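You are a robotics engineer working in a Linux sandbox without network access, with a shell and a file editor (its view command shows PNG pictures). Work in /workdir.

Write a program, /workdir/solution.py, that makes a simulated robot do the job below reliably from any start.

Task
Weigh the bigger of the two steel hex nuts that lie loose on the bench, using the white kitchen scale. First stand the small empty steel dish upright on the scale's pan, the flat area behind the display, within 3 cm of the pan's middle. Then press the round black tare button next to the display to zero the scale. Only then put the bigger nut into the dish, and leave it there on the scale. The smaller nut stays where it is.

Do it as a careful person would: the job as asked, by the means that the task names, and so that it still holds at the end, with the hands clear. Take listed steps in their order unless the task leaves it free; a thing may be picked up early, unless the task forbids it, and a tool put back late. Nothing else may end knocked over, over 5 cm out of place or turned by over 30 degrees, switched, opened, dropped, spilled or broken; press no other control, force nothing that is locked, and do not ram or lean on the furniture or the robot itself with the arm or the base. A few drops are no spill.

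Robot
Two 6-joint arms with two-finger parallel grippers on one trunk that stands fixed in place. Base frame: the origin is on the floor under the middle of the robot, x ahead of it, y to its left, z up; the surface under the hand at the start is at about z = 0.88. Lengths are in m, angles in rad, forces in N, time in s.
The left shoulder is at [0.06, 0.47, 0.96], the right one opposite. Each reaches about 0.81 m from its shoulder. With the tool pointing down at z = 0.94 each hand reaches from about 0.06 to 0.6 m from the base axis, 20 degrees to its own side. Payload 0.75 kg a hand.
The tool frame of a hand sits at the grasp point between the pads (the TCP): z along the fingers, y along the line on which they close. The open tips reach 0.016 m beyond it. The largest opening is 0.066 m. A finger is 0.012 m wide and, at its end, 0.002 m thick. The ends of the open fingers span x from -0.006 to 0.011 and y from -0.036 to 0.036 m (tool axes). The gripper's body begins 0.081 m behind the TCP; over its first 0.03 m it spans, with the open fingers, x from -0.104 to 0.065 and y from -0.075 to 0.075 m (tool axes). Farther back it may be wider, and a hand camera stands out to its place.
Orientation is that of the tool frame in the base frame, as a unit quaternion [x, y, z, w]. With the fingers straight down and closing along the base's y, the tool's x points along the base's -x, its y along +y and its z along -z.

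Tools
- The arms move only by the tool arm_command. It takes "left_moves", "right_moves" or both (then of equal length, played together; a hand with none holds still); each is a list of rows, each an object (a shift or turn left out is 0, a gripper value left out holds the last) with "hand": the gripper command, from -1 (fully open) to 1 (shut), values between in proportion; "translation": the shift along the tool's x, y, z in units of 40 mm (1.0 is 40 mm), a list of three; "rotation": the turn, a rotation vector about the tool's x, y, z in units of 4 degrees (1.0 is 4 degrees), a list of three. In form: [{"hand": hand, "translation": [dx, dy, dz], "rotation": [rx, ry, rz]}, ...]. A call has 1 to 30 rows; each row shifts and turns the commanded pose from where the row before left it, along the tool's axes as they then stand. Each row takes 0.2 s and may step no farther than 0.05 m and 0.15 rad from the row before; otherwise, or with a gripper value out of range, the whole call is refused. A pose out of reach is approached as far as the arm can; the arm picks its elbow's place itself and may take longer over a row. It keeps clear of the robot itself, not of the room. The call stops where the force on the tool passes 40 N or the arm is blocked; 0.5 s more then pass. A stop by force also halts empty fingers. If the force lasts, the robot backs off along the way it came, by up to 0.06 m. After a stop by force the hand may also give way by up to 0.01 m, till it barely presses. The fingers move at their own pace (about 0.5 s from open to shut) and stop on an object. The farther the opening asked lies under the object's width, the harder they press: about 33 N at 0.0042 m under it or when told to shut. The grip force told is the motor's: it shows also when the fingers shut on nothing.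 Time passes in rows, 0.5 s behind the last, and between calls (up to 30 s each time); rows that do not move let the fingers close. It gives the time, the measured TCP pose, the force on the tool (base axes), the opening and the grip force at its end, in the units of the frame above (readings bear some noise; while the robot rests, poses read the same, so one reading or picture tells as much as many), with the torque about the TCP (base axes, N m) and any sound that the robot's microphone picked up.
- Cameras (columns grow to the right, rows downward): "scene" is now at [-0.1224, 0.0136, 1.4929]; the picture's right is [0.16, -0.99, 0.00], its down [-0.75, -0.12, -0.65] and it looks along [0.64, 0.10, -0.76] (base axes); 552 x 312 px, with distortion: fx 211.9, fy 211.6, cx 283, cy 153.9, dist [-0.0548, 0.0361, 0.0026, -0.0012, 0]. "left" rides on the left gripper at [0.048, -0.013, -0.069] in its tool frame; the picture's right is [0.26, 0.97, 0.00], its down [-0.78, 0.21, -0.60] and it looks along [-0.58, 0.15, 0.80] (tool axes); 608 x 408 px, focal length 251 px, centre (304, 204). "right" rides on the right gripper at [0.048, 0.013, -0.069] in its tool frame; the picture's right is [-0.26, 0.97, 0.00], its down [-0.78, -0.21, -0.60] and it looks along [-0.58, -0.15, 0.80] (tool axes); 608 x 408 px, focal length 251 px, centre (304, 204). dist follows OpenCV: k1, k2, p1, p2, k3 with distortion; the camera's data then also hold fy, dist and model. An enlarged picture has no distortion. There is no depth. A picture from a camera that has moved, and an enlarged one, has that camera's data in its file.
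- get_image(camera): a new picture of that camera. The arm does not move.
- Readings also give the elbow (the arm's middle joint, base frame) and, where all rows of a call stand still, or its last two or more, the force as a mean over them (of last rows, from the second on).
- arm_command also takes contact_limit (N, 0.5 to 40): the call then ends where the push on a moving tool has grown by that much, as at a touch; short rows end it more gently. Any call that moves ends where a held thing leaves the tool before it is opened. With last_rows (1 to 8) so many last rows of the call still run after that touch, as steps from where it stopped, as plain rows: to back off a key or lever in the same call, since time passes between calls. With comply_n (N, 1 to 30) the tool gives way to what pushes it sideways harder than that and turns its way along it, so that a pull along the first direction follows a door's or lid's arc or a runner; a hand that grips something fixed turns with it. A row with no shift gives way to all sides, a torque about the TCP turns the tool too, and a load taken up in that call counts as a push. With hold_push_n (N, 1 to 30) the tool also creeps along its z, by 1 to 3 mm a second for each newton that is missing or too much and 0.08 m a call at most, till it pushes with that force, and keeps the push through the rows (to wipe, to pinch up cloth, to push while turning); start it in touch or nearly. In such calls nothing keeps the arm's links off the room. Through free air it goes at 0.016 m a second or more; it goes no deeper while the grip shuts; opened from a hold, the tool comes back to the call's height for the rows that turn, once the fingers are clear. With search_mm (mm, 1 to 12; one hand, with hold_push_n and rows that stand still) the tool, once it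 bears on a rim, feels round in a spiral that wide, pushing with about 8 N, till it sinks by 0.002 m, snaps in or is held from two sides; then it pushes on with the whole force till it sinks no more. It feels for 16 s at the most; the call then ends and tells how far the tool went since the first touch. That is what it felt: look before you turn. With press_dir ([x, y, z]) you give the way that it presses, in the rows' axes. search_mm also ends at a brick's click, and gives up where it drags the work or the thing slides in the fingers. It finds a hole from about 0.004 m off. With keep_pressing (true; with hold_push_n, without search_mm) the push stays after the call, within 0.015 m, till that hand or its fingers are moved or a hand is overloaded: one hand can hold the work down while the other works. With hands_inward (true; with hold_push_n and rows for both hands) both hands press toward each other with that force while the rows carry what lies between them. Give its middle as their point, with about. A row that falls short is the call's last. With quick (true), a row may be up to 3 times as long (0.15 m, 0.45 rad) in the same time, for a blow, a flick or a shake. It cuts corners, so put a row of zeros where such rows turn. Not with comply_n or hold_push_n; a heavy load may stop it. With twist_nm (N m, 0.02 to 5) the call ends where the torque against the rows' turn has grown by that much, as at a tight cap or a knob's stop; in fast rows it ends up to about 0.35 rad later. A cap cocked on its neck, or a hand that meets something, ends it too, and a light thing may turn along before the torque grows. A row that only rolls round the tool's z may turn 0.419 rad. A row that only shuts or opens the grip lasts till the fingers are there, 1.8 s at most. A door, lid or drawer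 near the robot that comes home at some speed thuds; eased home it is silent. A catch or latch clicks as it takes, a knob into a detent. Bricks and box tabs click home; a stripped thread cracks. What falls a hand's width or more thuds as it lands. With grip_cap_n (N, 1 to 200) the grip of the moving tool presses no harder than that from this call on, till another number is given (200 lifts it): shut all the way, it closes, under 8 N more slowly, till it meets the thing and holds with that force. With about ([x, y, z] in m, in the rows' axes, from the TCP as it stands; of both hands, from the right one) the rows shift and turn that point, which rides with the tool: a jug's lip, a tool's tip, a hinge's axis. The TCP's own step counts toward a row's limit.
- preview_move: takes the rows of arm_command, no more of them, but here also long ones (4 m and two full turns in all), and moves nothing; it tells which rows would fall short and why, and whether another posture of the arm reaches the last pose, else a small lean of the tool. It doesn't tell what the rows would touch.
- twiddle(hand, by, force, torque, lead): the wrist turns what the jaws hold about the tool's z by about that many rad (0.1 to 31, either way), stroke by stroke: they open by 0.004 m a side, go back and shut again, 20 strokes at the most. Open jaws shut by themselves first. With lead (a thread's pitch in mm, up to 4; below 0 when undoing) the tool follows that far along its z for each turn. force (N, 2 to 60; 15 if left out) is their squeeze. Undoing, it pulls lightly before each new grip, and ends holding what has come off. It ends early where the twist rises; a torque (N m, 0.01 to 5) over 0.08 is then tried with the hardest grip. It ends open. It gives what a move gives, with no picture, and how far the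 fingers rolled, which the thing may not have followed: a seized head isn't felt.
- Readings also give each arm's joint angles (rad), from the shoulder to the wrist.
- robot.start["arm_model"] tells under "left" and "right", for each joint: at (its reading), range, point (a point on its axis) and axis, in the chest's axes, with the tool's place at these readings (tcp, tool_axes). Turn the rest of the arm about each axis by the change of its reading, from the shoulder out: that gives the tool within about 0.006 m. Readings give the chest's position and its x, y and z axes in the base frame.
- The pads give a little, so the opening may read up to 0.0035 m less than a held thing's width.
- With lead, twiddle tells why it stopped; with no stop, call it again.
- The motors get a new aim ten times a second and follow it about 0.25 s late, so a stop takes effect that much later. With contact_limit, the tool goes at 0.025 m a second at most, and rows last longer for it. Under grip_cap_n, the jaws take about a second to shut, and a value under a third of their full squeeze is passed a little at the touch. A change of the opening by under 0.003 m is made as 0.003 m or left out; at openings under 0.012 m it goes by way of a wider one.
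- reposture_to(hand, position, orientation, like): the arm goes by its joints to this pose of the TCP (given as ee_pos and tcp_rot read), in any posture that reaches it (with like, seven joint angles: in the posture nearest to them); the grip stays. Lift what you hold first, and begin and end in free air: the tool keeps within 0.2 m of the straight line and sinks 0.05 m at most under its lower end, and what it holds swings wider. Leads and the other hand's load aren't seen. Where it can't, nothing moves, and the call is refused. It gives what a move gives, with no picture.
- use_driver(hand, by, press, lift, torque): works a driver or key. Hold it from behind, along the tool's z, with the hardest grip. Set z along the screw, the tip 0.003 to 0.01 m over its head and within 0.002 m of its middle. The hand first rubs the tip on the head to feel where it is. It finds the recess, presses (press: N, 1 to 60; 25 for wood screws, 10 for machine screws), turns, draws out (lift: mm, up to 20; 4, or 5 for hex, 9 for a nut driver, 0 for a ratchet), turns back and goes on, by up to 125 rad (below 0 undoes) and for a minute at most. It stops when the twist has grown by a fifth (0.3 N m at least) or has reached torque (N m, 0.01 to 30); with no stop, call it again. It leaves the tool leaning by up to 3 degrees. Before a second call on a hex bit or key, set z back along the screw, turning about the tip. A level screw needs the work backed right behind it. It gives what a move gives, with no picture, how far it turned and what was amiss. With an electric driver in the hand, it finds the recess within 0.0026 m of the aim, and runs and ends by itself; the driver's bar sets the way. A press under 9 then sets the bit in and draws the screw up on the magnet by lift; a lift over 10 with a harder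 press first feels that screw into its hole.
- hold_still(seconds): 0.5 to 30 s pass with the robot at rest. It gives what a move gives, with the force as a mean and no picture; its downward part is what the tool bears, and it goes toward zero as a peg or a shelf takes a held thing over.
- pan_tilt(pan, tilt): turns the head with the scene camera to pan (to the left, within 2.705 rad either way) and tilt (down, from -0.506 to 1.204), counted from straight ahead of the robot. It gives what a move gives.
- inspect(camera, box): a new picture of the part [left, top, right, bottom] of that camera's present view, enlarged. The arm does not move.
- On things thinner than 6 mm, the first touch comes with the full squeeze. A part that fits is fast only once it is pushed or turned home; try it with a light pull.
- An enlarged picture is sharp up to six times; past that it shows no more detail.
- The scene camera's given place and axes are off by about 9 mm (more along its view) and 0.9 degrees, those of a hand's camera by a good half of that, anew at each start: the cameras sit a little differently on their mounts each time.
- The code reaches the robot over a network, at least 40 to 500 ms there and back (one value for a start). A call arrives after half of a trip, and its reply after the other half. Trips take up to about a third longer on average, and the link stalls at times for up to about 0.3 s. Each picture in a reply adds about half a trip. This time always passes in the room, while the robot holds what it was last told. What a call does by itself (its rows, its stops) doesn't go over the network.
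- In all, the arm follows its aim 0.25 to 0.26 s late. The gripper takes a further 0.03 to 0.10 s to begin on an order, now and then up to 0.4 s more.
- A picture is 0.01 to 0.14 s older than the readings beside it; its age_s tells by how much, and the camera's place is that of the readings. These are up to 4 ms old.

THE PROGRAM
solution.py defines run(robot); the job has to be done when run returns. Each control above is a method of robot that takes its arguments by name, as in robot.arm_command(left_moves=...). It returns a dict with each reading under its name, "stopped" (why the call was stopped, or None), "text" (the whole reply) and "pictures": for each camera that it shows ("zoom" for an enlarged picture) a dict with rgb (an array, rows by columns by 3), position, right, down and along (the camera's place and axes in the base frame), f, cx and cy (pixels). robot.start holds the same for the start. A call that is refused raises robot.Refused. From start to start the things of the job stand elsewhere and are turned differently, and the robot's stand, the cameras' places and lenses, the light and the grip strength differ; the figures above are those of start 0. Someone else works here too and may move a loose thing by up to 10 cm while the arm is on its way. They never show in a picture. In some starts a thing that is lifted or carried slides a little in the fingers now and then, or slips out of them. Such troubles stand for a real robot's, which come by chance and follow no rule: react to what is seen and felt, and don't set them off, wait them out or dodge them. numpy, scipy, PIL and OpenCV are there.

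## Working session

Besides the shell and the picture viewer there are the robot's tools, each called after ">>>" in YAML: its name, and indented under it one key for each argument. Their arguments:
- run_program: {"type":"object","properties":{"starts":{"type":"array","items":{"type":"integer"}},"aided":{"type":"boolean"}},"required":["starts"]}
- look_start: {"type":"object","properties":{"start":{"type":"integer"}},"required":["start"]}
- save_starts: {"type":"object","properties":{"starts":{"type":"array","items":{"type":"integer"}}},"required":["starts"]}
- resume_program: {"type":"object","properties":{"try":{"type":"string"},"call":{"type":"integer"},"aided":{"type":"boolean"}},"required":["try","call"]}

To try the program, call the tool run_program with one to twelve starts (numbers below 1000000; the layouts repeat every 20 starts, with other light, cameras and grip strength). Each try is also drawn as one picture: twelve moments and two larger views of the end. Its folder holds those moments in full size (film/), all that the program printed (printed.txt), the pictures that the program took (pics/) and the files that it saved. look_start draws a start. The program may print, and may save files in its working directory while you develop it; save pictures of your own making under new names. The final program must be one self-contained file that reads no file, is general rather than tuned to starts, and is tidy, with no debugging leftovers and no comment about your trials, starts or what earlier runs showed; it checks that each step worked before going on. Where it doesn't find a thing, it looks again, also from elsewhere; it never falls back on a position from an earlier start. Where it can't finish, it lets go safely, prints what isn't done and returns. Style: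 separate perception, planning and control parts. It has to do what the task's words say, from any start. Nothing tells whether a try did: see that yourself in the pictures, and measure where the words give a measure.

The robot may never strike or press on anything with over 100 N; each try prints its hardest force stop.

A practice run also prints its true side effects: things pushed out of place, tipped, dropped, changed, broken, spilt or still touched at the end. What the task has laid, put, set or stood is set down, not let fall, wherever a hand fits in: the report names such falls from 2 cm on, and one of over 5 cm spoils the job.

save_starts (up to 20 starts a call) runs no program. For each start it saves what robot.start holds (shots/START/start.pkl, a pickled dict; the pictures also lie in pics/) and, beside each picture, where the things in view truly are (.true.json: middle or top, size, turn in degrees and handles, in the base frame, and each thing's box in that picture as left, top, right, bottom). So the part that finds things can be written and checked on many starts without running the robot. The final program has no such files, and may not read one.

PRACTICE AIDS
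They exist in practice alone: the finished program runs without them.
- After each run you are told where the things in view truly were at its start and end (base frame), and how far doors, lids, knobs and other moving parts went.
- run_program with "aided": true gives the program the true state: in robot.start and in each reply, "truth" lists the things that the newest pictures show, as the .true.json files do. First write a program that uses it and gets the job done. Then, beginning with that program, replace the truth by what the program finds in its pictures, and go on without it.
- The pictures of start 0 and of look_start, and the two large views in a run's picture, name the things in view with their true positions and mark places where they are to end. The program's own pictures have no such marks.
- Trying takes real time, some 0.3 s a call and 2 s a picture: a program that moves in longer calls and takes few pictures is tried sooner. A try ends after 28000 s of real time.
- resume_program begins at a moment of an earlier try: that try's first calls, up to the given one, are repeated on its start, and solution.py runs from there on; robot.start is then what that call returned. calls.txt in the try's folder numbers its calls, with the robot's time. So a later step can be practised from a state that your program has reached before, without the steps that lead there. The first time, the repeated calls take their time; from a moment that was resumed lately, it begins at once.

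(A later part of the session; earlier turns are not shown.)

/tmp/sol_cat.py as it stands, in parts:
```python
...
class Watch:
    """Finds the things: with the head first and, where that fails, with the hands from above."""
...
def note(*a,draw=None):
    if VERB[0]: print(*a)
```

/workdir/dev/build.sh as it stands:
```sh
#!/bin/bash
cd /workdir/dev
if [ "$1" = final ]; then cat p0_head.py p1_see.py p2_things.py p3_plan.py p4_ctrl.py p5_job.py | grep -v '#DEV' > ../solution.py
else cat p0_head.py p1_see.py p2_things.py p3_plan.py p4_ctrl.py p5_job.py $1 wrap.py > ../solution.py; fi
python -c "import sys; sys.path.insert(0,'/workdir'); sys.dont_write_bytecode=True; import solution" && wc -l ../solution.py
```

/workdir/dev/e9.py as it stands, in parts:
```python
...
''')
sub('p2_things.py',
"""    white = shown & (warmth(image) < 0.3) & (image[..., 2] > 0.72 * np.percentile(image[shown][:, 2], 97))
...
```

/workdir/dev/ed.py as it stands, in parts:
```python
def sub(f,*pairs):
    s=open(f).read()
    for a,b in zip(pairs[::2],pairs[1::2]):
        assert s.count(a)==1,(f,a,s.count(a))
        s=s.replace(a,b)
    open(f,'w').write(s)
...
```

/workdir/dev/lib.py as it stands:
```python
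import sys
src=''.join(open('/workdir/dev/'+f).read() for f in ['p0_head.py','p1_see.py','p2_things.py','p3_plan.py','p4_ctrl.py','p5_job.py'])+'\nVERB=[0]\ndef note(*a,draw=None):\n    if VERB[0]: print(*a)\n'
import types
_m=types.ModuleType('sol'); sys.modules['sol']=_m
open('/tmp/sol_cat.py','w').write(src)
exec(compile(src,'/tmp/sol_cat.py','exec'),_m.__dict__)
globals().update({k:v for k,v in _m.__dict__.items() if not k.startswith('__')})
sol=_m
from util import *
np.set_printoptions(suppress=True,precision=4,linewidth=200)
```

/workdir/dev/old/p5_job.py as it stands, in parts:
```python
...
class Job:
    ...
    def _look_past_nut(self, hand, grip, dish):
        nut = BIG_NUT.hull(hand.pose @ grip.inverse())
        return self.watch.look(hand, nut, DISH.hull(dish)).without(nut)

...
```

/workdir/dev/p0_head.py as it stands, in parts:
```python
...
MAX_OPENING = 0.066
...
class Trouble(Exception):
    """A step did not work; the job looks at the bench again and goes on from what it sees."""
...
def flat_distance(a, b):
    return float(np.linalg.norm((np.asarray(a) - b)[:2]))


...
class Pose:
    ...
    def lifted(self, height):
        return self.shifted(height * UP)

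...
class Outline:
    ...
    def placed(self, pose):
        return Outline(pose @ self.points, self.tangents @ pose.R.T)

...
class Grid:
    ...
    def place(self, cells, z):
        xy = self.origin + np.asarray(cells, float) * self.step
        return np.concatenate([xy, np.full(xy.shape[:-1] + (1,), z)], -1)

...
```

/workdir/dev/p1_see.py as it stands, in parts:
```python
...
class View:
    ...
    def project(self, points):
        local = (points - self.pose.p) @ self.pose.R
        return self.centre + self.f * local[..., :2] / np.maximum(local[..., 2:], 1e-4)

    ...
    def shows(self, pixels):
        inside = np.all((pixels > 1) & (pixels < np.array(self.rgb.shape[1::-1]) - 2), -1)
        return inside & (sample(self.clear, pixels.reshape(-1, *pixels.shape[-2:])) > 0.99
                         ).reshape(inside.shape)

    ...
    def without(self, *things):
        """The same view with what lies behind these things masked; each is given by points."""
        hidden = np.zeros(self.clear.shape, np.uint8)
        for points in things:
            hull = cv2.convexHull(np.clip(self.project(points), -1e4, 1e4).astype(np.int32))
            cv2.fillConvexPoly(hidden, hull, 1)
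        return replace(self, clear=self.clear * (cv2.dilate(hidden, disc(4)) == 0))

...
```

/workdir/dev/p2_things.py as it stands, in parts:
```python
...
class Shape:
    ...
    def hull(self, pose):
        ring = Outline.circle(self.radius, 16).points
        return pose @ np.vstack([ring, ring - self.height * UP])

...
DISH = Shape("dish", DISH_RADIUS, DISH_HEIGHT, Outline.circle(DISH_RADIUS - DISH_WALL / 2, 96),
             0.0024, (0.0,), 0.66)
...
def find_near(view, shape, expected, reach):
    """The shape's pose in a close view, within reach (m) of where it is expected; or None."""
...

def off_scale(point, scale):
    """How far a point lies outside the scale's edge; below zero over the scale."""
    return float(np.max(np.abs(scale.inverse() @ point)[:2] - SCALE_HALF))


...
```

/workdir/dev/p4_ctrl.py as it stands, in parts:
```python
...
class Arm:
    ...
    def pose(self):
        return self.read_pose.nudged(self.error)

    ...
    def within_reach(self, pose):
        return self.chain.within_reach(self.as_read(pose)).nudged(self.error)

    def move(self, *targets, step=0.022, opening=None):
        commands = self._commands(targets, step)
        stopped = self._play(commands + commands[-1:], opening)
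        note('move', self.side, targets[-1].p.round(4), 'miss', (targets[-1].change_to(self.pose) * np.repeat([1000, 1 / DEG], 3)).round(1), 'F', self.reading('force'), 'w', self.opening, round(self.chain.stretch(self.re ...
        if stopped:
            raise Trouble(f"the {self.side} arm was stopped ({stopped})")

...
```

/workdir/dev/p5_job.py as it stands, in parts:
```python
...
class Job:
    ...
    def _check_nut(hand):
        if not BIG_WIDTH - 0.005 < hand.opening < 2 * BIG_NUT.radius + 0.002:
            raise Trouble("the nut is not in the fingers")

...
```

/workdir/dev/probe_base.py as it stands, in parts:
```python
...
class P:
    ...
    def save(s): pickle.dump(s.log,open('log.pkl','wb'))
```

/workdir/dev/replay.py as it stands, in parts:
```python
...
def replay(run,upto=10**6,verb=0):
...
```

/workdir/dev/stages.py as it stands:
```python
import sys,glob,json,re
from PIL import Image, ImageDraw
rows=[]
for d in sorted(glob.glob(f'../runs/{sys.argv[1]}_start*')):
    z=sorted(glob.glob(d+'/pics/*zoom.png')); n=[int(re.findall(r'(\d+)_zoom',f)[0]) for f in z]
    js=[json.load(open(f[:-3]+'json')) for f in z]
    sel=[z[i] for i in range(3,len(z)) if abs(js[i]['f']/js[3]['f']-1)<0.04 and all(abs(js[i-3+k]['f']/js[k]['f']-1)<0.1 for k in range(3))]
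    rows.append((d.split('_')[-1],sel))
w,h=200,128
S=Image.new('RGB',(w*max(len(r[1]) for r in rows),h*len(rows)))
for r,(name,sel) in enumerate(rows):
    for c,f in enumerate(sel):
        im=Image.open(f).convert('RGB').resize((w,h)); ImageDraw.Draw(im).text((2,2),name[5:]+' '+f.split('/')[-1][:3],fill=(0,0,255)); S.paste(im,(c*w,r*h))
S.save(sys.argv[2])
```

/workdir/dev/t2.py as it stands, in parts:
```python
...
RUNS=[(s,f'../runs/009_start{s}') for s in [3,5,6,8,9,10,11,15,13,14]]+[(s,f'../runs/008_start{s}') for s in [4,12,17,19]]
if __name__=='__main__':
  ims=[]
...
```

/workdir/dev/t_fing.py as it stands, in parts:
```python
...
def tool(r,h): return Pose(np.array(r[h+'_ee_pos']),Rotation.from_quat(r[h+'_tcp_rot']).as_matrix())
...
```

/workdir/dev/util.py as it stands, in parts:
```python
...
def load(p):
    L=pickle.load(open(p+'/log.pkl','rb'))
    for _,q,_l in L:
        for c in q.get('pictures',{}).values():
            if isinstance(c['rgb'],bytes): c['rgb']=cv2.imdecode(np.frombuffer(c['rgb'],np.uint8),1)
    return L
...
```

View /workdir/dev/a.png

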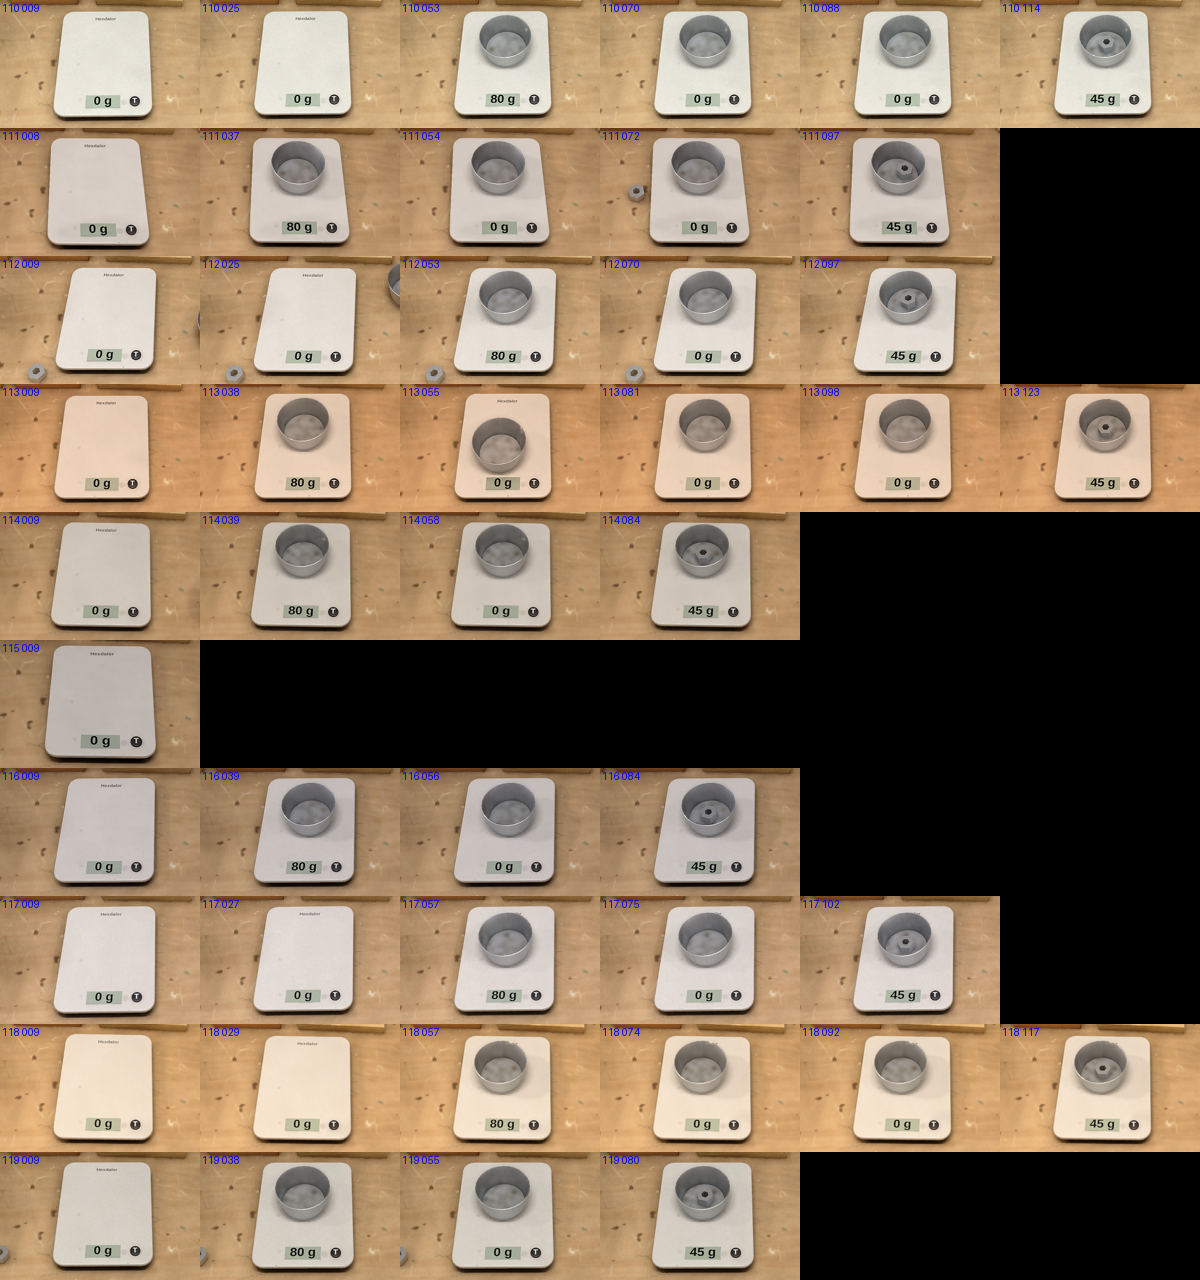

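View /workdir/dev/b.png

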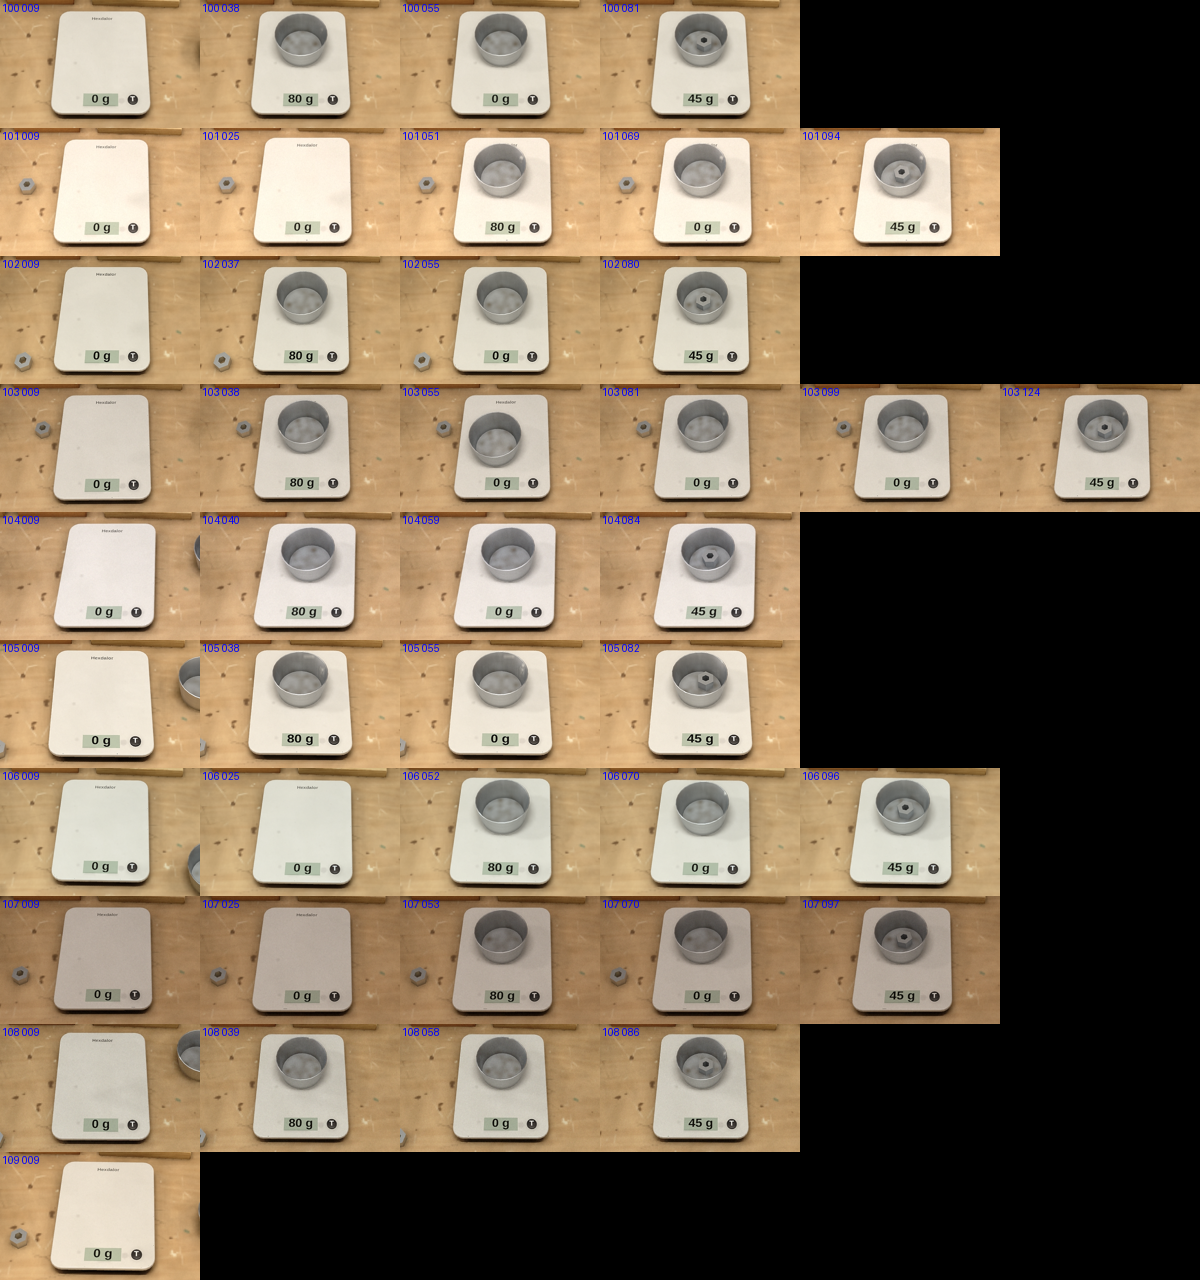

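```bash
cd /workdir/dev && sed -i "s/abs(js\[i\]\['f'\]\/js\[3\]\['f'\]-1)<0.04/abs(js[i]['f']\/js[3]['f']-1)<0.2/" stages.py && python stages.py 023 b.png && python stages.py 024 a.png && python - <<'E'
from PIL import Image
a=Image.open('a.png');b=Image.open('b.png')
S=Image.new('RGB',(1200,256));S.paste(b.crop((0,9*128,1200,10*128)),(0,0));S.paste(a.crop((0,5*128,1200,6*128)),(0,128));S.save('a.png')
E
cp ../solution.py final_v1.py; sed -n 30,44p ../runs/024_start113/calls.txt; cat x_drop.py | head -40
```

```text
30 37.6 s inspect
31 37.8 s inspect
32 38.1 s inspect
33 38.8 s inspect
34 39.6 s inspect
35 44.6 s arm_command
36 44.8 s get_image
37 46.4 s arm_command
38 46.6 s get_image
39 48.4 s arm_command
40 50.6 s arm_command
41 53.3 s arm_command
42 56.8 s arm_command
43 56.9 s inspect
44 57.1 s inspect

# ---- experiment: the nut is let go over the scale's edge / the dish's rim until it tips; then the job goes on
_place=Job.place_nut
MODE='edge'
def place(self,layout):
    self.drops=getattr(self,'drops',0)
    rng=np.random.default_rng(int(layout.nut.p[0]*1e5)+self.drops)
    print('nut',(layout.scale.inverse()@layout.nut.p).round(3),round(lean_of(layout.nut)/DEG))
    if layout.nut_shape is TIPPED_NUT or self.drops>=4: return _place(self,layout)
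    self.drops+=1; self.tried=[]
    opening=BIG_WIDTH+0.016
    if MODE=='edge': spot=layout.scale@np.array([rng.uniform(-.06,.06),0.085+rng.uniform(0.004,0.009),BIG_NUT.height+.001])
    else: spot=layout.dish.p+heading(rng.uniform(1.2,2.4))*(DISH_RADIUS+rng.uniform(-0.004,0.004))+(BIG_NUT.height+.0115)*UP
    plan,hand=self._plan(*ways_to_take(layout.nut),spun(upright(spot),24),opening,obstacles(layout,BIG_NUT))
    source=self._take(hand,BIG_NUT,layout.nut,plan,opening,(0.08,0.025),DISH.hull(layout.dish))
    hand.carry(plan.grip,source.lifted(spot[2]+.01-source.p[2]),plan.goal.lifted(.01)); job_look=self.watch.look(hand); hand.carry(plan.grip,plan.goal)
    print('  let go at',(layout.scale.inverse()@(hand.pose@plan.grip.inverse()).p).round(3))
    hand.grip(0.055); hand.taken_at=None
Job.place_nut=place
```

View /workdir/dev/a.png

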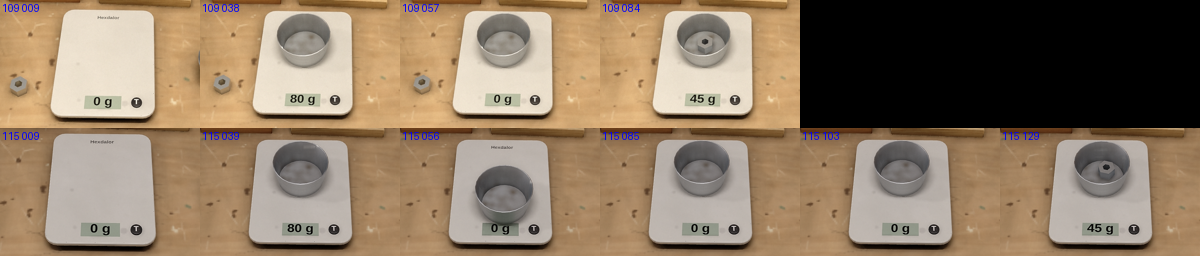

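```bash
cd /workdir/dev && sed -n 34,40p ../runs/024_start115/calls.txt; cat > ../solution.py <<'E'
import numpy as np
from scipy.spatial.transform import Rotation as Ro
def run(robot):
    r=robot.start
    side=min(('left','right'),key=lambda s:r[s+'_ee_pos'][2])
    R=Ro.from_quat(r[side+'_tcp_rot']).as_matrix(); d=(R.T@[0,0,-0.005]/0.04).tolist()
    def show(r):
        t=robot.get_image(camera='scene')['truth']; t=t+robot.get_image(camera=side)['truth']
        dish=[x for x in t if 'dish' in str(x.get('name',''))][:1]
        print(side,np.round(r[side+'_ee_pos'],3),'F',r[side+'_force'],'w',r[side+'_width'],[ (x.get('middle')) for x in dish])
    show(r)
    for k in range(11):
        row={'translation':d}
        if k==0: row['hand']=1
        show(robot.arm_command(**{side+'_moves':[row]}))
E
```

```text
34 37.0 s inspect
35 37.7 s inspect
36 38.4 s inspect
37 42.9 s arm_command
38 43.0 s get_image
39 44.6 s arm_command
40 44.8 s get_image
```

>>> resume_program:
  try: "024_start113"
  call: 36
  aided: true

```text
start 113: the program ran to its end; ended at 61 s after 35 calls; force stops 0; side effects: none; picture: runs/025_start113/film.png
truly, at the start (base frame, m): grit dish middle [0.388, -0.229, 0.898], turned -26.0 degrees; kitchen scale pan top [0.358, 0.06, 0.898], turned -90.0 degrees; kitchen scale tare button middle [0.254, 0.005, 0.899], slid to -0.0 (shut 0.0, open 0.002); m-sixteen hex nut middle [0.313, 0.368, 0.886], turned -125.0 degrees; kitchen scale middle [0.34, 0.06, 0.889], turned -90.0 degrees; right wire nail middle [0.51, 0.155, 0.926], slid to 0.0 (shut 0.0, open 0.016); m-ten hex nut middle [0.36, 0.31, 0.884], turned -90.0 degrees; left wire nail middle [0.51, 0.225, 0.926], slid to 0.0 (shut 0.0, open 0.016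); nailed rail middle [0.51, 0.19, 0.897], turned -90.0 degrees; plywood feeder base middle [0.52, -0.21, 0.886], turned -87.0 degrees; mesh vent frame middle [0.545, -0.01, 0.889], turned -92.0 degrees; right wood screw middle [0.51, 0.32, 0.925], slid to -0.0 (shut 0.0, open 0.018); beech peg middle [0.59, 0.19, 0.926], slid to 0.0 (shut 0.0, open 0.014); pegged joint middle [0.59, 0.19, 0.9], turned -90.0 degrees; screwed cleat middle [0.51, 0.36, 0.897], turned -90.0 degrees; beech makers plaque middle [0.51, -0.37, 0.887], turned -93.0 degrees
truly, at the end (base frame, m): grit dish middle [0.313, 0.068, 0.916], turned -45.0 degrees; kitchen scale pan top [0.358, 0.06, 0.898], turned -90.0 degrees; kitchen scale tare button middle [0.254, 0.005, 0.899], slid to -0.0 (shut 0.0, open 0.002); m-sixteen hex nut middle [0.313, 0.368, 0.886], turned -125.0 degrees; kitchen scale middle [0.34, 0.06, 0.889], turned -90.0 degrees; mesh vent frame middle [0.545, -0.01, 0.889], turned -92.0 degrees; beech makers plaque middle [0.51, -0.37, 0.887], turned -93.0 degrees; nailed rail middle [0.51, 0.19, 0.897], turned -90.0 degrees; plywood feeder base middle [0.52, -0.21, 0.886], turned -87.0 degrees; rough ramp board middle [0.33, -0.62, 0.889], turned 0.0 degrees; pegged joint middle [0.59, 0.19, 0.9], turned -90.0 degrees; oak sample middle [0.56, -0.54, 0.892], turned 0.0 degrees; glue gun switch middle [0.654, -0.26, 0.921], turned to -0.0 degrees (shut 0.0, open 60.0); glue gun middle [0.702, -0.245, 0.897], turned 90.0 degrees; ash sample middle [0.56, -0.62, 0.892], turned 0.0 degrees; staple gun lever middle [0.698, 0.007, 0.996], turned to -0.0 degrees (shut 0.0, open 20.0)
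truly, parts that move: kitchen scale tare button slides from 0 (shut) to 2 (open) mm: -0 at the start, -0 to -0 on the way, -0 at the end; right wire nail slides from 0 (shut) to 16 (open) mm: 0 at the start, 0 to 0 on the way, 0 at the end; left wire nail slides from 0 (shut) to 16 (open) mm: 0 at the start, 0 to 0 on the way, 0 at the end; right wood screw slides from 0 (shut) to 18 (open) mm: -0 at the start, -0 to -0 on the way, -0 at the end; beech peg slides from 0 (shut) to 14 (open) mm: 0 at the start, 0 to 0 on the way, 0 at the end; glue gun switch turns from 0 (shut) to 60 (open) degrees: -0 at the start, -0 to -0 on the way, -0 at the end; glue gun trigger slides from 0 (shut) to 14 (open) mm: -0 at the start, -0 to -0 on the way, -0 at the end; top right bench drawer slides from 0 (shut) to 421 (open) mm: 0 at the start, 0 to 0 on the way, 0 at the end
left [ 0.254 -0.001  0.998] F [-6.4, 18.5, -4.7] w 0.066 [None]
left [ 0.254 -0.004  0.996] F [-1.3, 3.4, 3.6] w 0.0 [None]
left [ 0.255 -0.005  0.992] F [1.4, -2.9, 6.2] w 0.0 [None]
left [ 0.255 -0.006  0.988] F [1.7, -3.0, 6.1] w 0.0 [None]
left [ 0.254 -0.005  0.982] F [2.2, -1.6, 7.8] w 0.0 [None]
left [ 0.254 -0.005  0.978] F [1.4, -2.9, 7.3] w 0.0 [None]
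left [ 0.255 -0.006  0.972] F [1.4, -2.5, 6.3] w 0.0 [None]
left [ 0.255 -0.006  0.968] F [1.3, -3.1, 6.7] w 0.0 [None]
left [ 0.255 -0.006  0.963] F [0.9, -3.4, 6.5] w 0.0 [None]
left [ 0.254 -0.006  0.958] F [2.1, -3.4, 6.1] w 0.0 [None]
left [ 0.254 -0.006  0.953] F [1.2, -3.6, 6.3] w 0.0 [None]
left [ 0.255 -0.006  0.948] F [1.7, -2.8, 7.2] w 0.0 [None]
```

```bash
cd /workdir/dev && python - <<'E'
import json,glob
f=sorted(glob.glob('../shots/0/**/*scene*.true.json',recursive=True)); t=json.load(open(f[0])); print(t[0] if isinstance(t,list) else t)
E
python - <<'E'
from PIL import Image, ImageDraw
import glob
z=sorted(glob.glob('/workdir/runs/025_start113/pics/*_left.png'))
print(len(z))
w,h=300,201
S=Image.new('RGB',(w*4,h*((len(z)+3)//4)))
for k,f in enumerate(z):
    im=Image.open(f).convert('RGB').resize((w,h)); ImageDraw.Draw(im).text((2,2),f.split('/')[-1],fill=(0,0,255)); S.paste(im,(k%4*w,k//4*h))
S.save('/workdir/dev/a.png')
E
```

```text
{'time_s': 0.0, 'things': [{'name': 'grit dish', 'centre': [0.406, -0.219, 0.898], 'size': [0.096, 0.096, 0.036], 'yaw': 94.0, 'tilt': 0, 'foot_top_z': [0.88, 0.916], 'box': [359, 141, 388, 165]}, {'name': 'kitchen scale pan', 'top': [0.408, 0.01, 0.898], 'size': [0.146, 0.14], 'yaw': -90.0}, {'name': 'kitchen scale tare button', 'centre': [0.304, -0.045, 0.899], 'handles': [[0.304, -0.045, 0.901]], 'moves': 'slides', 'axis': [0.0, 0.0, -1.0], 'now': -0.0, 'shut_open': [0.0, 0.002], 'box': [319, 168, 325, 173]}, {'name': 'm-sixteen hex nut', 'centre': [0.437, 0.3, 0.886], 'size': [0.03, 0.03, 0.013], 'yaw': -4.0, 'tilt': 0, 'foot_top_z': [0.88, 0.893], 'box': [232, 131, 240, 138]}, {'name': 'kitchen scale', 'centre': [0.39, 0.01, 0.889], 'size': [0.17, 0.22, 0.018], 'yaw': -90.0, 'tilt': 0, 'foot_top_z': [0.88, 0.898], 'box':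 [281, 127, 332, 178]}, {'name': 'right wire nail', 'centre': [0.56, 0.105, 0.926], 'moves': 'slides', 'axis': [0.0, 0.0, -1.0], 'now': 0.0, 'shut_open': [0.0, 0.016]}, {'name': 'left wire nail', 'centre': [0.56, 0.175, 0.926], 'moves': 'slides', 'axis': [0.0, 0.0, -1.0], 'now': 0.0, 'shut_open': [0.0, 0.016]}, {'name': 'plywood feeder base', 'centre': [0.57, -0.26, 0.886], 'size': [0.12, 0.07, 0.013], 'yaw': -87.0, 'tilt': 0, 'foot_top_z': [0.88, 0.893], 'box': [361, 119, 395, 135]}, {'name': 'nailed rail', 'centre': [0.56, 0.14, 0.897], 'size': [0.14, 0.05, 0.035], 'yaw': -90.0, 'tilt': 0, 'foot_top_z': [0.88, 0.915], 'box': [263, 109, 298, 124]}, {'name': 'right wood screw', 'centre': [0.56, 0.27, 0.925], 'moves': 'slides', 'axis': [0.0, 0.0, -1.0], 'now': -0.0, 'shut_open': [0.0, 0.018]}, {'name': 'mesh vent frame', 'centre': [0.595, -0.06, 0.889], 'size': [0.18, 0.13, 0.018], 'yaw': -92.0, 'tilt': 0, 'foot_top_z': [0.88, 0.898], 'box': [305, 104, 350, 132]}, {'name': 'screwed cleat', 'centre': [0.56, 0.31, 0.897], 'size': [0.14, 0.05, 0.035], 'yaw': -90.0, 'tilt': 0, 'foot_top_z': [0.88, 0.915], 'box': [224, 105, 259, 119]}, {'name': 'beech peg', 'centre': [0.64, 0.14, 0.926], 'moves': 'slides', 'axis': [0.0, 0.0, -1.0], 'now': 0.0, 'shut_open': [0.0, 0.014]}, {'name': 'beech makers plaque', 'centre': [0.56, -0.42, 0.887], 'size': [0.11, 0.06, 0.015], 'yaw': -93.0, 'tilt': 0, 'foot_top_z': [0.88, 0.895], 'box': [403, 125, 435, 140]}, {'name': 'pegged joint', 'centre': [0.64, 0.14, 0.9], 'size': [0.12, 0.06, 0.04], 'yaw': -90.0, 'tilt': 0, 'foot_top_z': [0.88, 0.92]}]}
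13
```

View /workdir/dev/a.png

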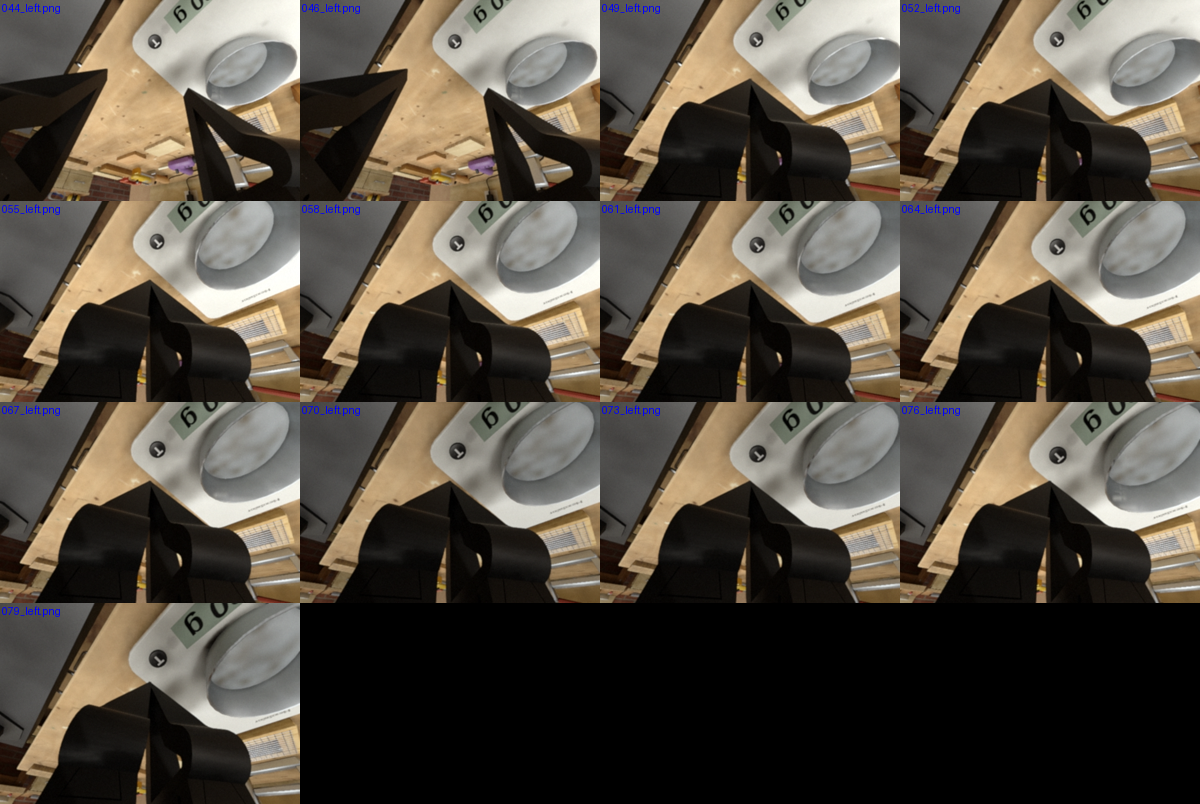

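```bash
cd /workdir/dev && cp final_v1.py ../solution.py && grep -n "def press_tare" -A52 p5_job.py && ls ../runs | grep -E '^01[456]' | tr '\n' ' ' && cat ed.py
```

```text
160:    def press_tare(self, layout):
161-        places = spun(layout.scale @ upright(BUTTON), 24)
162-        plan, hand = self._plan(button_holds(), places, places, 0.0,
163-                                [Obstacle(layout.dish, np.zeros(2), DISH_RADIUS)])
164-        tool = plan.source @ plan.grip
165-        for height, opening in ((0.08, MAX_OPENING), (0.025, 0.0)):
166-            hand.move(hand.within_reach(tool.lifted(height)), opening=opening)
167-            self.watch.look(hand, DISH.hull(layout.dish))
168-            if not hand.sees_scale:
169-                raise Trouble("the scale is no longer where it was")
170-        hand.settle(tool.lifted(0.015), tool.lifted(0.004))
171-        note('expect', tool.p.round(4)) #DEV
172-        hand.push_down(self.PUSHES[min(self.presses, len(self.PUSHES) - 1)])
173-        self.presses += 1
174-
175-    def place_nut(self, layout):
176-        opening = BIG_WIDTH + 0.016
177-        floor = dish_floor(layout.dish).p
178-        plan, hand = self._plan(*ways_to_take(layout.nut), spun(upright(floor), 24), opening,
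179-                                obstacles(layout, BIG_NUT))
180-        source = self._take(hand, layout.nut_shape, layout.nut, plan, opening, (0.08, 0.025),
181-                            DISH.hull(layout.dish))
182-        held = BIG_NUT.hull((plan.source @ plan.grip).inverse() @ layout.nut)
183-        self._check_nut(hand)
184-        low, high = 0.012, DISH_HEIGHT + 0.008
185-        away = (source.p - floor) * [1, 1, 0]
186-        gate = plan.goal.shifted(unit(away) * min(np.linalg.norm(away), 0.09))
187-        lifted = source.lifted(floor[2] + low - source.p[2])
188-        hand.carry(plan.grip, lifted, *detour(lifted, gate, layout.small_nut), gate.lifted(low))
189-        self._check_nut(hand)
190-        self.watch.look(hand, hand.pose @ held, DISH.hull(layout.dish))
191-        before_rim = gate.shifted(-0.015 * unit(away))
192-        hand.carry(plan.grip, before_rim.lifted(high), plan.goal.lifted(high))
193-        self._check_nut(hand)
194-        view = self.watch.look(hand, hand.pose @ held, DISH.hull(layout.dish))
195-        rim = find_near(view.without(hand.pose @ held), DISH, layout.dish, 0.02)
196-        if not rim:
197-            raise Trouble("the dish is no longer where it was")
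198-        fingers = (plan.goal @ plan.grip).R[:, 2]
199-        goal = plan.goal.shifted(rim.p - layout.dish.p + 0.02 * fingers * [1, 1, 0])
200-        hand.carry(plan.grip, goal.lifted(high - 0.004), goal.lifted(0.003))
201-        note('expect', (goal @ plan.grip).p.round(4)) #DEV
202-        hand.set_down()
203-
204-    @staticmethod
205-    def _check_nut(hand):
206-        if not BIG_WIDTH - 0.005 < hand.opening < 2 * BIG_NUT.radius + 0.002:
207-            raise Trouble("the nut is not in the fingers")
208-
209-    def step(self):
210-        """Looks at the bench and does the first step that is open; True if there is none."""
211-        layout = self.watch.survey()
212-        note('LAYOUT', 'scale', layout.scale.p.round(4), 'zero', layout.zero, 'dish', layout.dish.p.round(4), round(layout.dish_offset, 4), 'nut', layout.nut.p.round(4), 'small', layout.small_nut and layout.small_nut.p.round(3)) #DEV
014_start0 014_start1 014_start2 014_start4 015_start10 015_start11 015_start3 015_start5 015_start6 015_start7 015_start8 015_start9 016_start12 016_start13 016_start14 016_start15 016_start16 016_start17 016_start18 016_start19 016_start20 016_start28 def sub(f,*pairs):
    s=open(f).read()
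    for a,b in zip(pairs[::2],pairs[1::2]):
        assert s.count(a)==1,(f,a,s.count(a))
        s=s.replace(a,b)
    open(f,'w').write(s)
def between(f,a,b,new):
    s=open(f).read(); i=s.index(a); j=s.index(b,i) if b else len(s)
    open(f,'w').write(s[:i]+new+s[j:])
```

```bash
cd /workdir/dev && cat > t40.py <<'E'
from replay import *
import sys,inspect,io,contextlib,pickle,glob
from multiprocessing import Pool
def one(run):
    out=[]
    look=Watch.look
    def spy(self,hand,*hidden):
        v=look(self,hand,*hidden); fr=inspect.stack()[1]
        if fr.function in('press_tare','place_nut'):
            lay=fr.frame.f_locals['layout']; w=v.without(hidden[0]) if fr.function=='place_nut' else v
            out.append((run,fr.function,round(hand.pose.p[2],3),w,lay.dish))
        return v
    Watch.look=spy
    with contextlib.redirect_stdout(io.StringIO()): replay(run)
    Watch.look=look
    return out
if __name__=='__main__':
    runs=[d.split('/')[-1] for d in sorted(glob.glob('../runs/01[456]_*'))]
    with Pool(4) as p: res=sum(p.map(one,runs),[])
    pickle.dump(res,open('dishviews.pkl','wb'))
E
nproc; time python t40.py && cat > t41.py <<'E'
from lib import *
import pickle
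res=pickle.load(open('dishviews.pkl','rb'))
rows={}
for run,fn,z,v,dish in res:
    sh=v.shows(v.project(DISH.edges.placed(dish).points)).mean()
    seen=find_near(v,DISH,dish,0.02)
    rows.setdefault(run,[]).append(f"{fn[6:9]} {sh:.2f} "+(f"{1e3*flat_distance(seen.p,dish.p):4.1f}" if seen else ' -- '))
for r,x in rows.items(): print(r[4:].ljust(8),' | '.join(x))
E
python t41.py
```

```text
2
start2   tar 0.80  0.7 | tar 0.32  0.8 | nut 0.53  1.0 | nut 0.72  1.4
start11  tar 0.70  1.9 | tar 0.08  --  | nut 0.51  2.3 | nut 0.47  1.5
start5   tar 1.00  0.5 | tar 0.00  -- 
start6   tar 0.73  0.4 | tar 0.31  0.3 | nut 0.65  2.5 | nut 0.71  1.0
start7   tar 0.80  1.6 | tar 0.46  2.5 | nut 0.39  2.5 | nut 0.73  1.5
start12  tar 0.70  0.2 | tar 0.25  --  | nut 0.55  2.9 | nut 0.65  1.4
start14  tar 0.62  2.2 | tar 0.19  --  | nut 0.23 10.0 | nut 0.60  0.6
start15  tar 0.67  1.3 | tar 0.00  -- 
start17  tar 0.66  0.8 | tar 0.34  0.9
start19  tar 0.66  1.4 | tar 0.24  --  | nut 0.46  4.5 | nut 0.75  0.9
start20  tar 0.74  1.1 | tar 0.00  --  | nut 0.31  7.9 | nut 0.46  1.6
start28  tar 0.71  1.2 | tar 0.00  --  | nut 0.55  7.2 | nut 0.43  1.2
real	1m14.621s
user	2m19.152s
sys	0m3.029s
```

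```bash
cd /workdir/dev && grep -n "def _take" -A20 p5_job.py && python - <<'E'
from ed import *
sub('p2_things.py','''def off_scale(point, scale):''','''def find_again(view, shape, pose):
    """The shape's pose in a close view, which has to show it about where it was."""
    seen = find_near(view, shape, pose, 0.02)
    if not seen or flat_distance(seen.p, pose.p) > 0.015:
        raise Trouble(f"the {shape.name} is no longer where it was")
    return seen


def check_dish(view, dish):
    """Makes sure that the dish is still there, if the view shows enough of its rim's place."""
    if view.shows(view.project(dish @ DISH.edges.points)).mean() > 0.45:
        find_again(view, DISH, dish)


def off_scale(point, scale):''')
sub('p5_job.py',
'''        for height, opening in ((0.08, MAX_OPENING), (0.025, 0.0)):
            hand.move(hand.within_reach(tool.lifted(height)), opening=opening)
            self.watch.look(hand, DISH.hull(layout.dish))
''','''        for height, opening in ((0.08, MAX_OPENING), (0.045, MAX_OPENING), (0.025, 0.0)):
            hand.move(hand.within_reach(tool.lifted(height)), opening=opening)
            view = self.watch.look(hand, DISH.hull(layout.dish))
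            note('rimshare', height, view.shows(view.project(layout.dish @ DISH.edges.points)).mean().round(2), (lambda s: s and (s.p - layout.dish.p).round(4))(find_near(view, DISH, layout.dish, 0.02))) #DEV
            check_dish(view, layout.dish)
''',
'''        self._check_nut(hand)
        self.watch.look(hand, hand.pose @ held, DISH.hull(layout.dish))
        before_rim''','''        check_dish(self._look_past_nut(hand, held, layout.dish), layout.dish)
        before_rim''',
'''        self._check_nut(hand)
        view = self.watch.look(hand, hand.pose @ held, DISH.hull(layout.dish))
        rim = find_near(view.without(hand.pose @ held), DISH, layout.dish, 0.02)
        if not rim:
            raise Trouble("the dish is no longer where it was")
''','''        rim = find_again(self._look_past_nut(hand, held, layout.dish), DISH, layout.dish)
''',
'''    def step(self):''','''    def _look_past_nut(self, hand, held, dish):
        """The hand's view without the nut, on which held gives points in the tool frame."""
        self._check_nut(hand)
        view = self.watch.look(hand, hand.pose @ held, DISH.hull(dish))
        note('rimshare nut', (lambda v: (v.shows(v.project(dish @ DISH.edges.points)).mean().round(2), (lambda s: s and (s.p - dish.p).round(4))(find_near(v, DISH, dish, 0.02))))(view.without(hand.pose @ held))) #DEV
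        return view.without(hand.pose @ held)

    def step(self):''')
E
```

```text
119:    def _take(self, hand, shape, pose, plan, opening, heights, *hidden):
120-        """Closes in on the thing, looking again at each height, and grips it; returns its frame."""
121-        tool = plan.source @ plan.grip
122-        for height in heights:
123-            hand.move(hand.within_reach(tool.lifted(height)), opening=opening)
124-            seen = find_near(self.watch.look(hand, shape.hull(pose), *hidden), shape, pose, 0.02)
125-            if not seen or flat_distance(seen.p, pose.p) > 0.015:
126-                raise Trouble(f"the {shape.name} is no longer where it was")
127-            tool, pose = tool.shifted(seen.p - pose.p), seen
128-            note('seen', pose.p.round(4), round(lean_of(pose) / DEG, 1)) #DEV
129-        hand.settle(tool.lifted(heights[-1] - 0.008), tool)
130-        if np.linalg.norm(hand.pose.p - tool.p) > 0.004:
131-            raise Trouble(f"the fingers did not get round the {shape.name}")
132-        hand.take()
133-        return tool @ plan.grip.inverse()
134-
135-    def _dish_grip(self, hand, grip):
136-        """The tool's pose in the dish's frame as the view shows it, for the dish may slide."""
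137-        if hand.opening < EMPTY:
138-            raise Trouble("the dish is not in the fingers")
139-        view = self.watch.look(hand, DISH.hull(hand.pose @ grip.inverse()))
```

```bash
cd /workdir/dev && python - <<'E'
from ed import *
sub('p5_job.py',
'''            seen = find_near(self.watch.look(hand, shape.hull(pose), *hidden), shape, pose, 0.02)
            if not seen or flat_distance(seen.p, pose.p) > 0.015:
                raise Trouble(f"the {shape.name} is no longer where it was")
''','''            seen = find_again(self.watch.look(hand, shape.hull(pose), *hidden), shape, pose)
''',
'''            check_dish(view, layout.dish)
            if not hand.sees_scale:
                raise Trouble("the scale is no longer where it was")
''','''            if not hand.sees_scale:
                raise Trouble("the scale is no longer where it was")
            check_dish(view, layout.dish)
''')
E
./build.sh && sed -n '/def press_tare/,/def step/p' p5_job.py | grep -v '#DEV'
```

```text
1560 ../solution.py
    def press_tare(self, layout):
        places = spun(layout.scale @ upright(BUTTON), 24)
        plan, hand = self._plan(button_holds(), places, places, 0.0,
                                [Obstacle(layout.dish, np.zeros(2), DISH_RADIUS)])
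        tool = plan.source @ plan.grip
        for height, opening in ((0.08, MAX_OPENING), (0.045, MAX_OPENING), (0.025, 0.0)):
            hand.move(hand.within_reach(tool.lifted(height)), opening=opening)
            view = self.watch.look(hand, DISH.hull(layout.dish))
            if not hand.sees_scale:
                raise Trouble("the scale is no longer where it was")
            check_dish(view, layout.dish)
        hand.settle(tool.lifted(0.015), tool.lifted(0.004))
        hand.push_down(self.PUSHES[min(self.presses, len(self.PUSHES) - 1)])
        self.presses += 1

    def place_nut(self, layout):
        opening = BIG_WIDTH + 0.016
        floor = dish_floor(layout.dish).p
        plan, hand = self._plan(*ways_to_take(layout.nut), spun(upright(floor), 24), opening,
                                obstacles(layout, BIG_NUT))
        source = self._take(hand, layout.nut_shape, layout.nut, plan, opening, (0.08, 0.025),
                            DISH.hull(layout.dish))
        held = BIG_NUT.hull((plan.source @ plan.grip).inverse() @ layout.nut)
        self._check_nut(hand)
        low, high = 0.012, DISH_HEIGHT + 0.008
        away = (source.p - floor) * [1, 1, 0]
        gate = plan.goal.shifted(unit(away) * min(np.linalg.norm(away), 0.09))
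        lifted = source.lifted(floor[2] + low - source.p[2])
        hand.carry(plan.grip, lifted, *detour(lifted, gate, layout.small_nut), gate.lifted(low))
        check_dish(self._look_past_nut(hand, held, layout.dish), layout.dish)
        before_rim = gate.shifted(-0.015 * unit(away))
        hand.carry(plan.grip, before_rim.lifted(high), plan.goal.lifted(high))
        rim = find_again(self._look_past_nut(hand, held, layout.dish), DISH, layout.dish)
        fingers = (plan.goal @ plan.grip).R[:, 2]
        goal = plan.goal.shifted(rim.p - layout.dish.p + 0.02 * fingers * [1, 1, 0])
        hand.carry(plan.grip, goal.lifted(high - 0.004), goal.lifted(0.003))
        hand.set_down()

    @staticmethod
    def _check_nut(hand):
        if not BIG_WIDTH - 0.005 < hand.opening < 2 * BIG_NUT.radius + 0.002:
            raise Trouble("the nut is not in the fingers")

    def _look_past_nut(self, hand, held, dish):
        """The hand's view without the nut, on which held gives points in the tool frame."""
        self._check_nut(hand)
        view = self.watch.look(hand, hand.pose @ held, DISH.hull(dish))
        return view.without(hand.pose @ held)

    def step(self):
```

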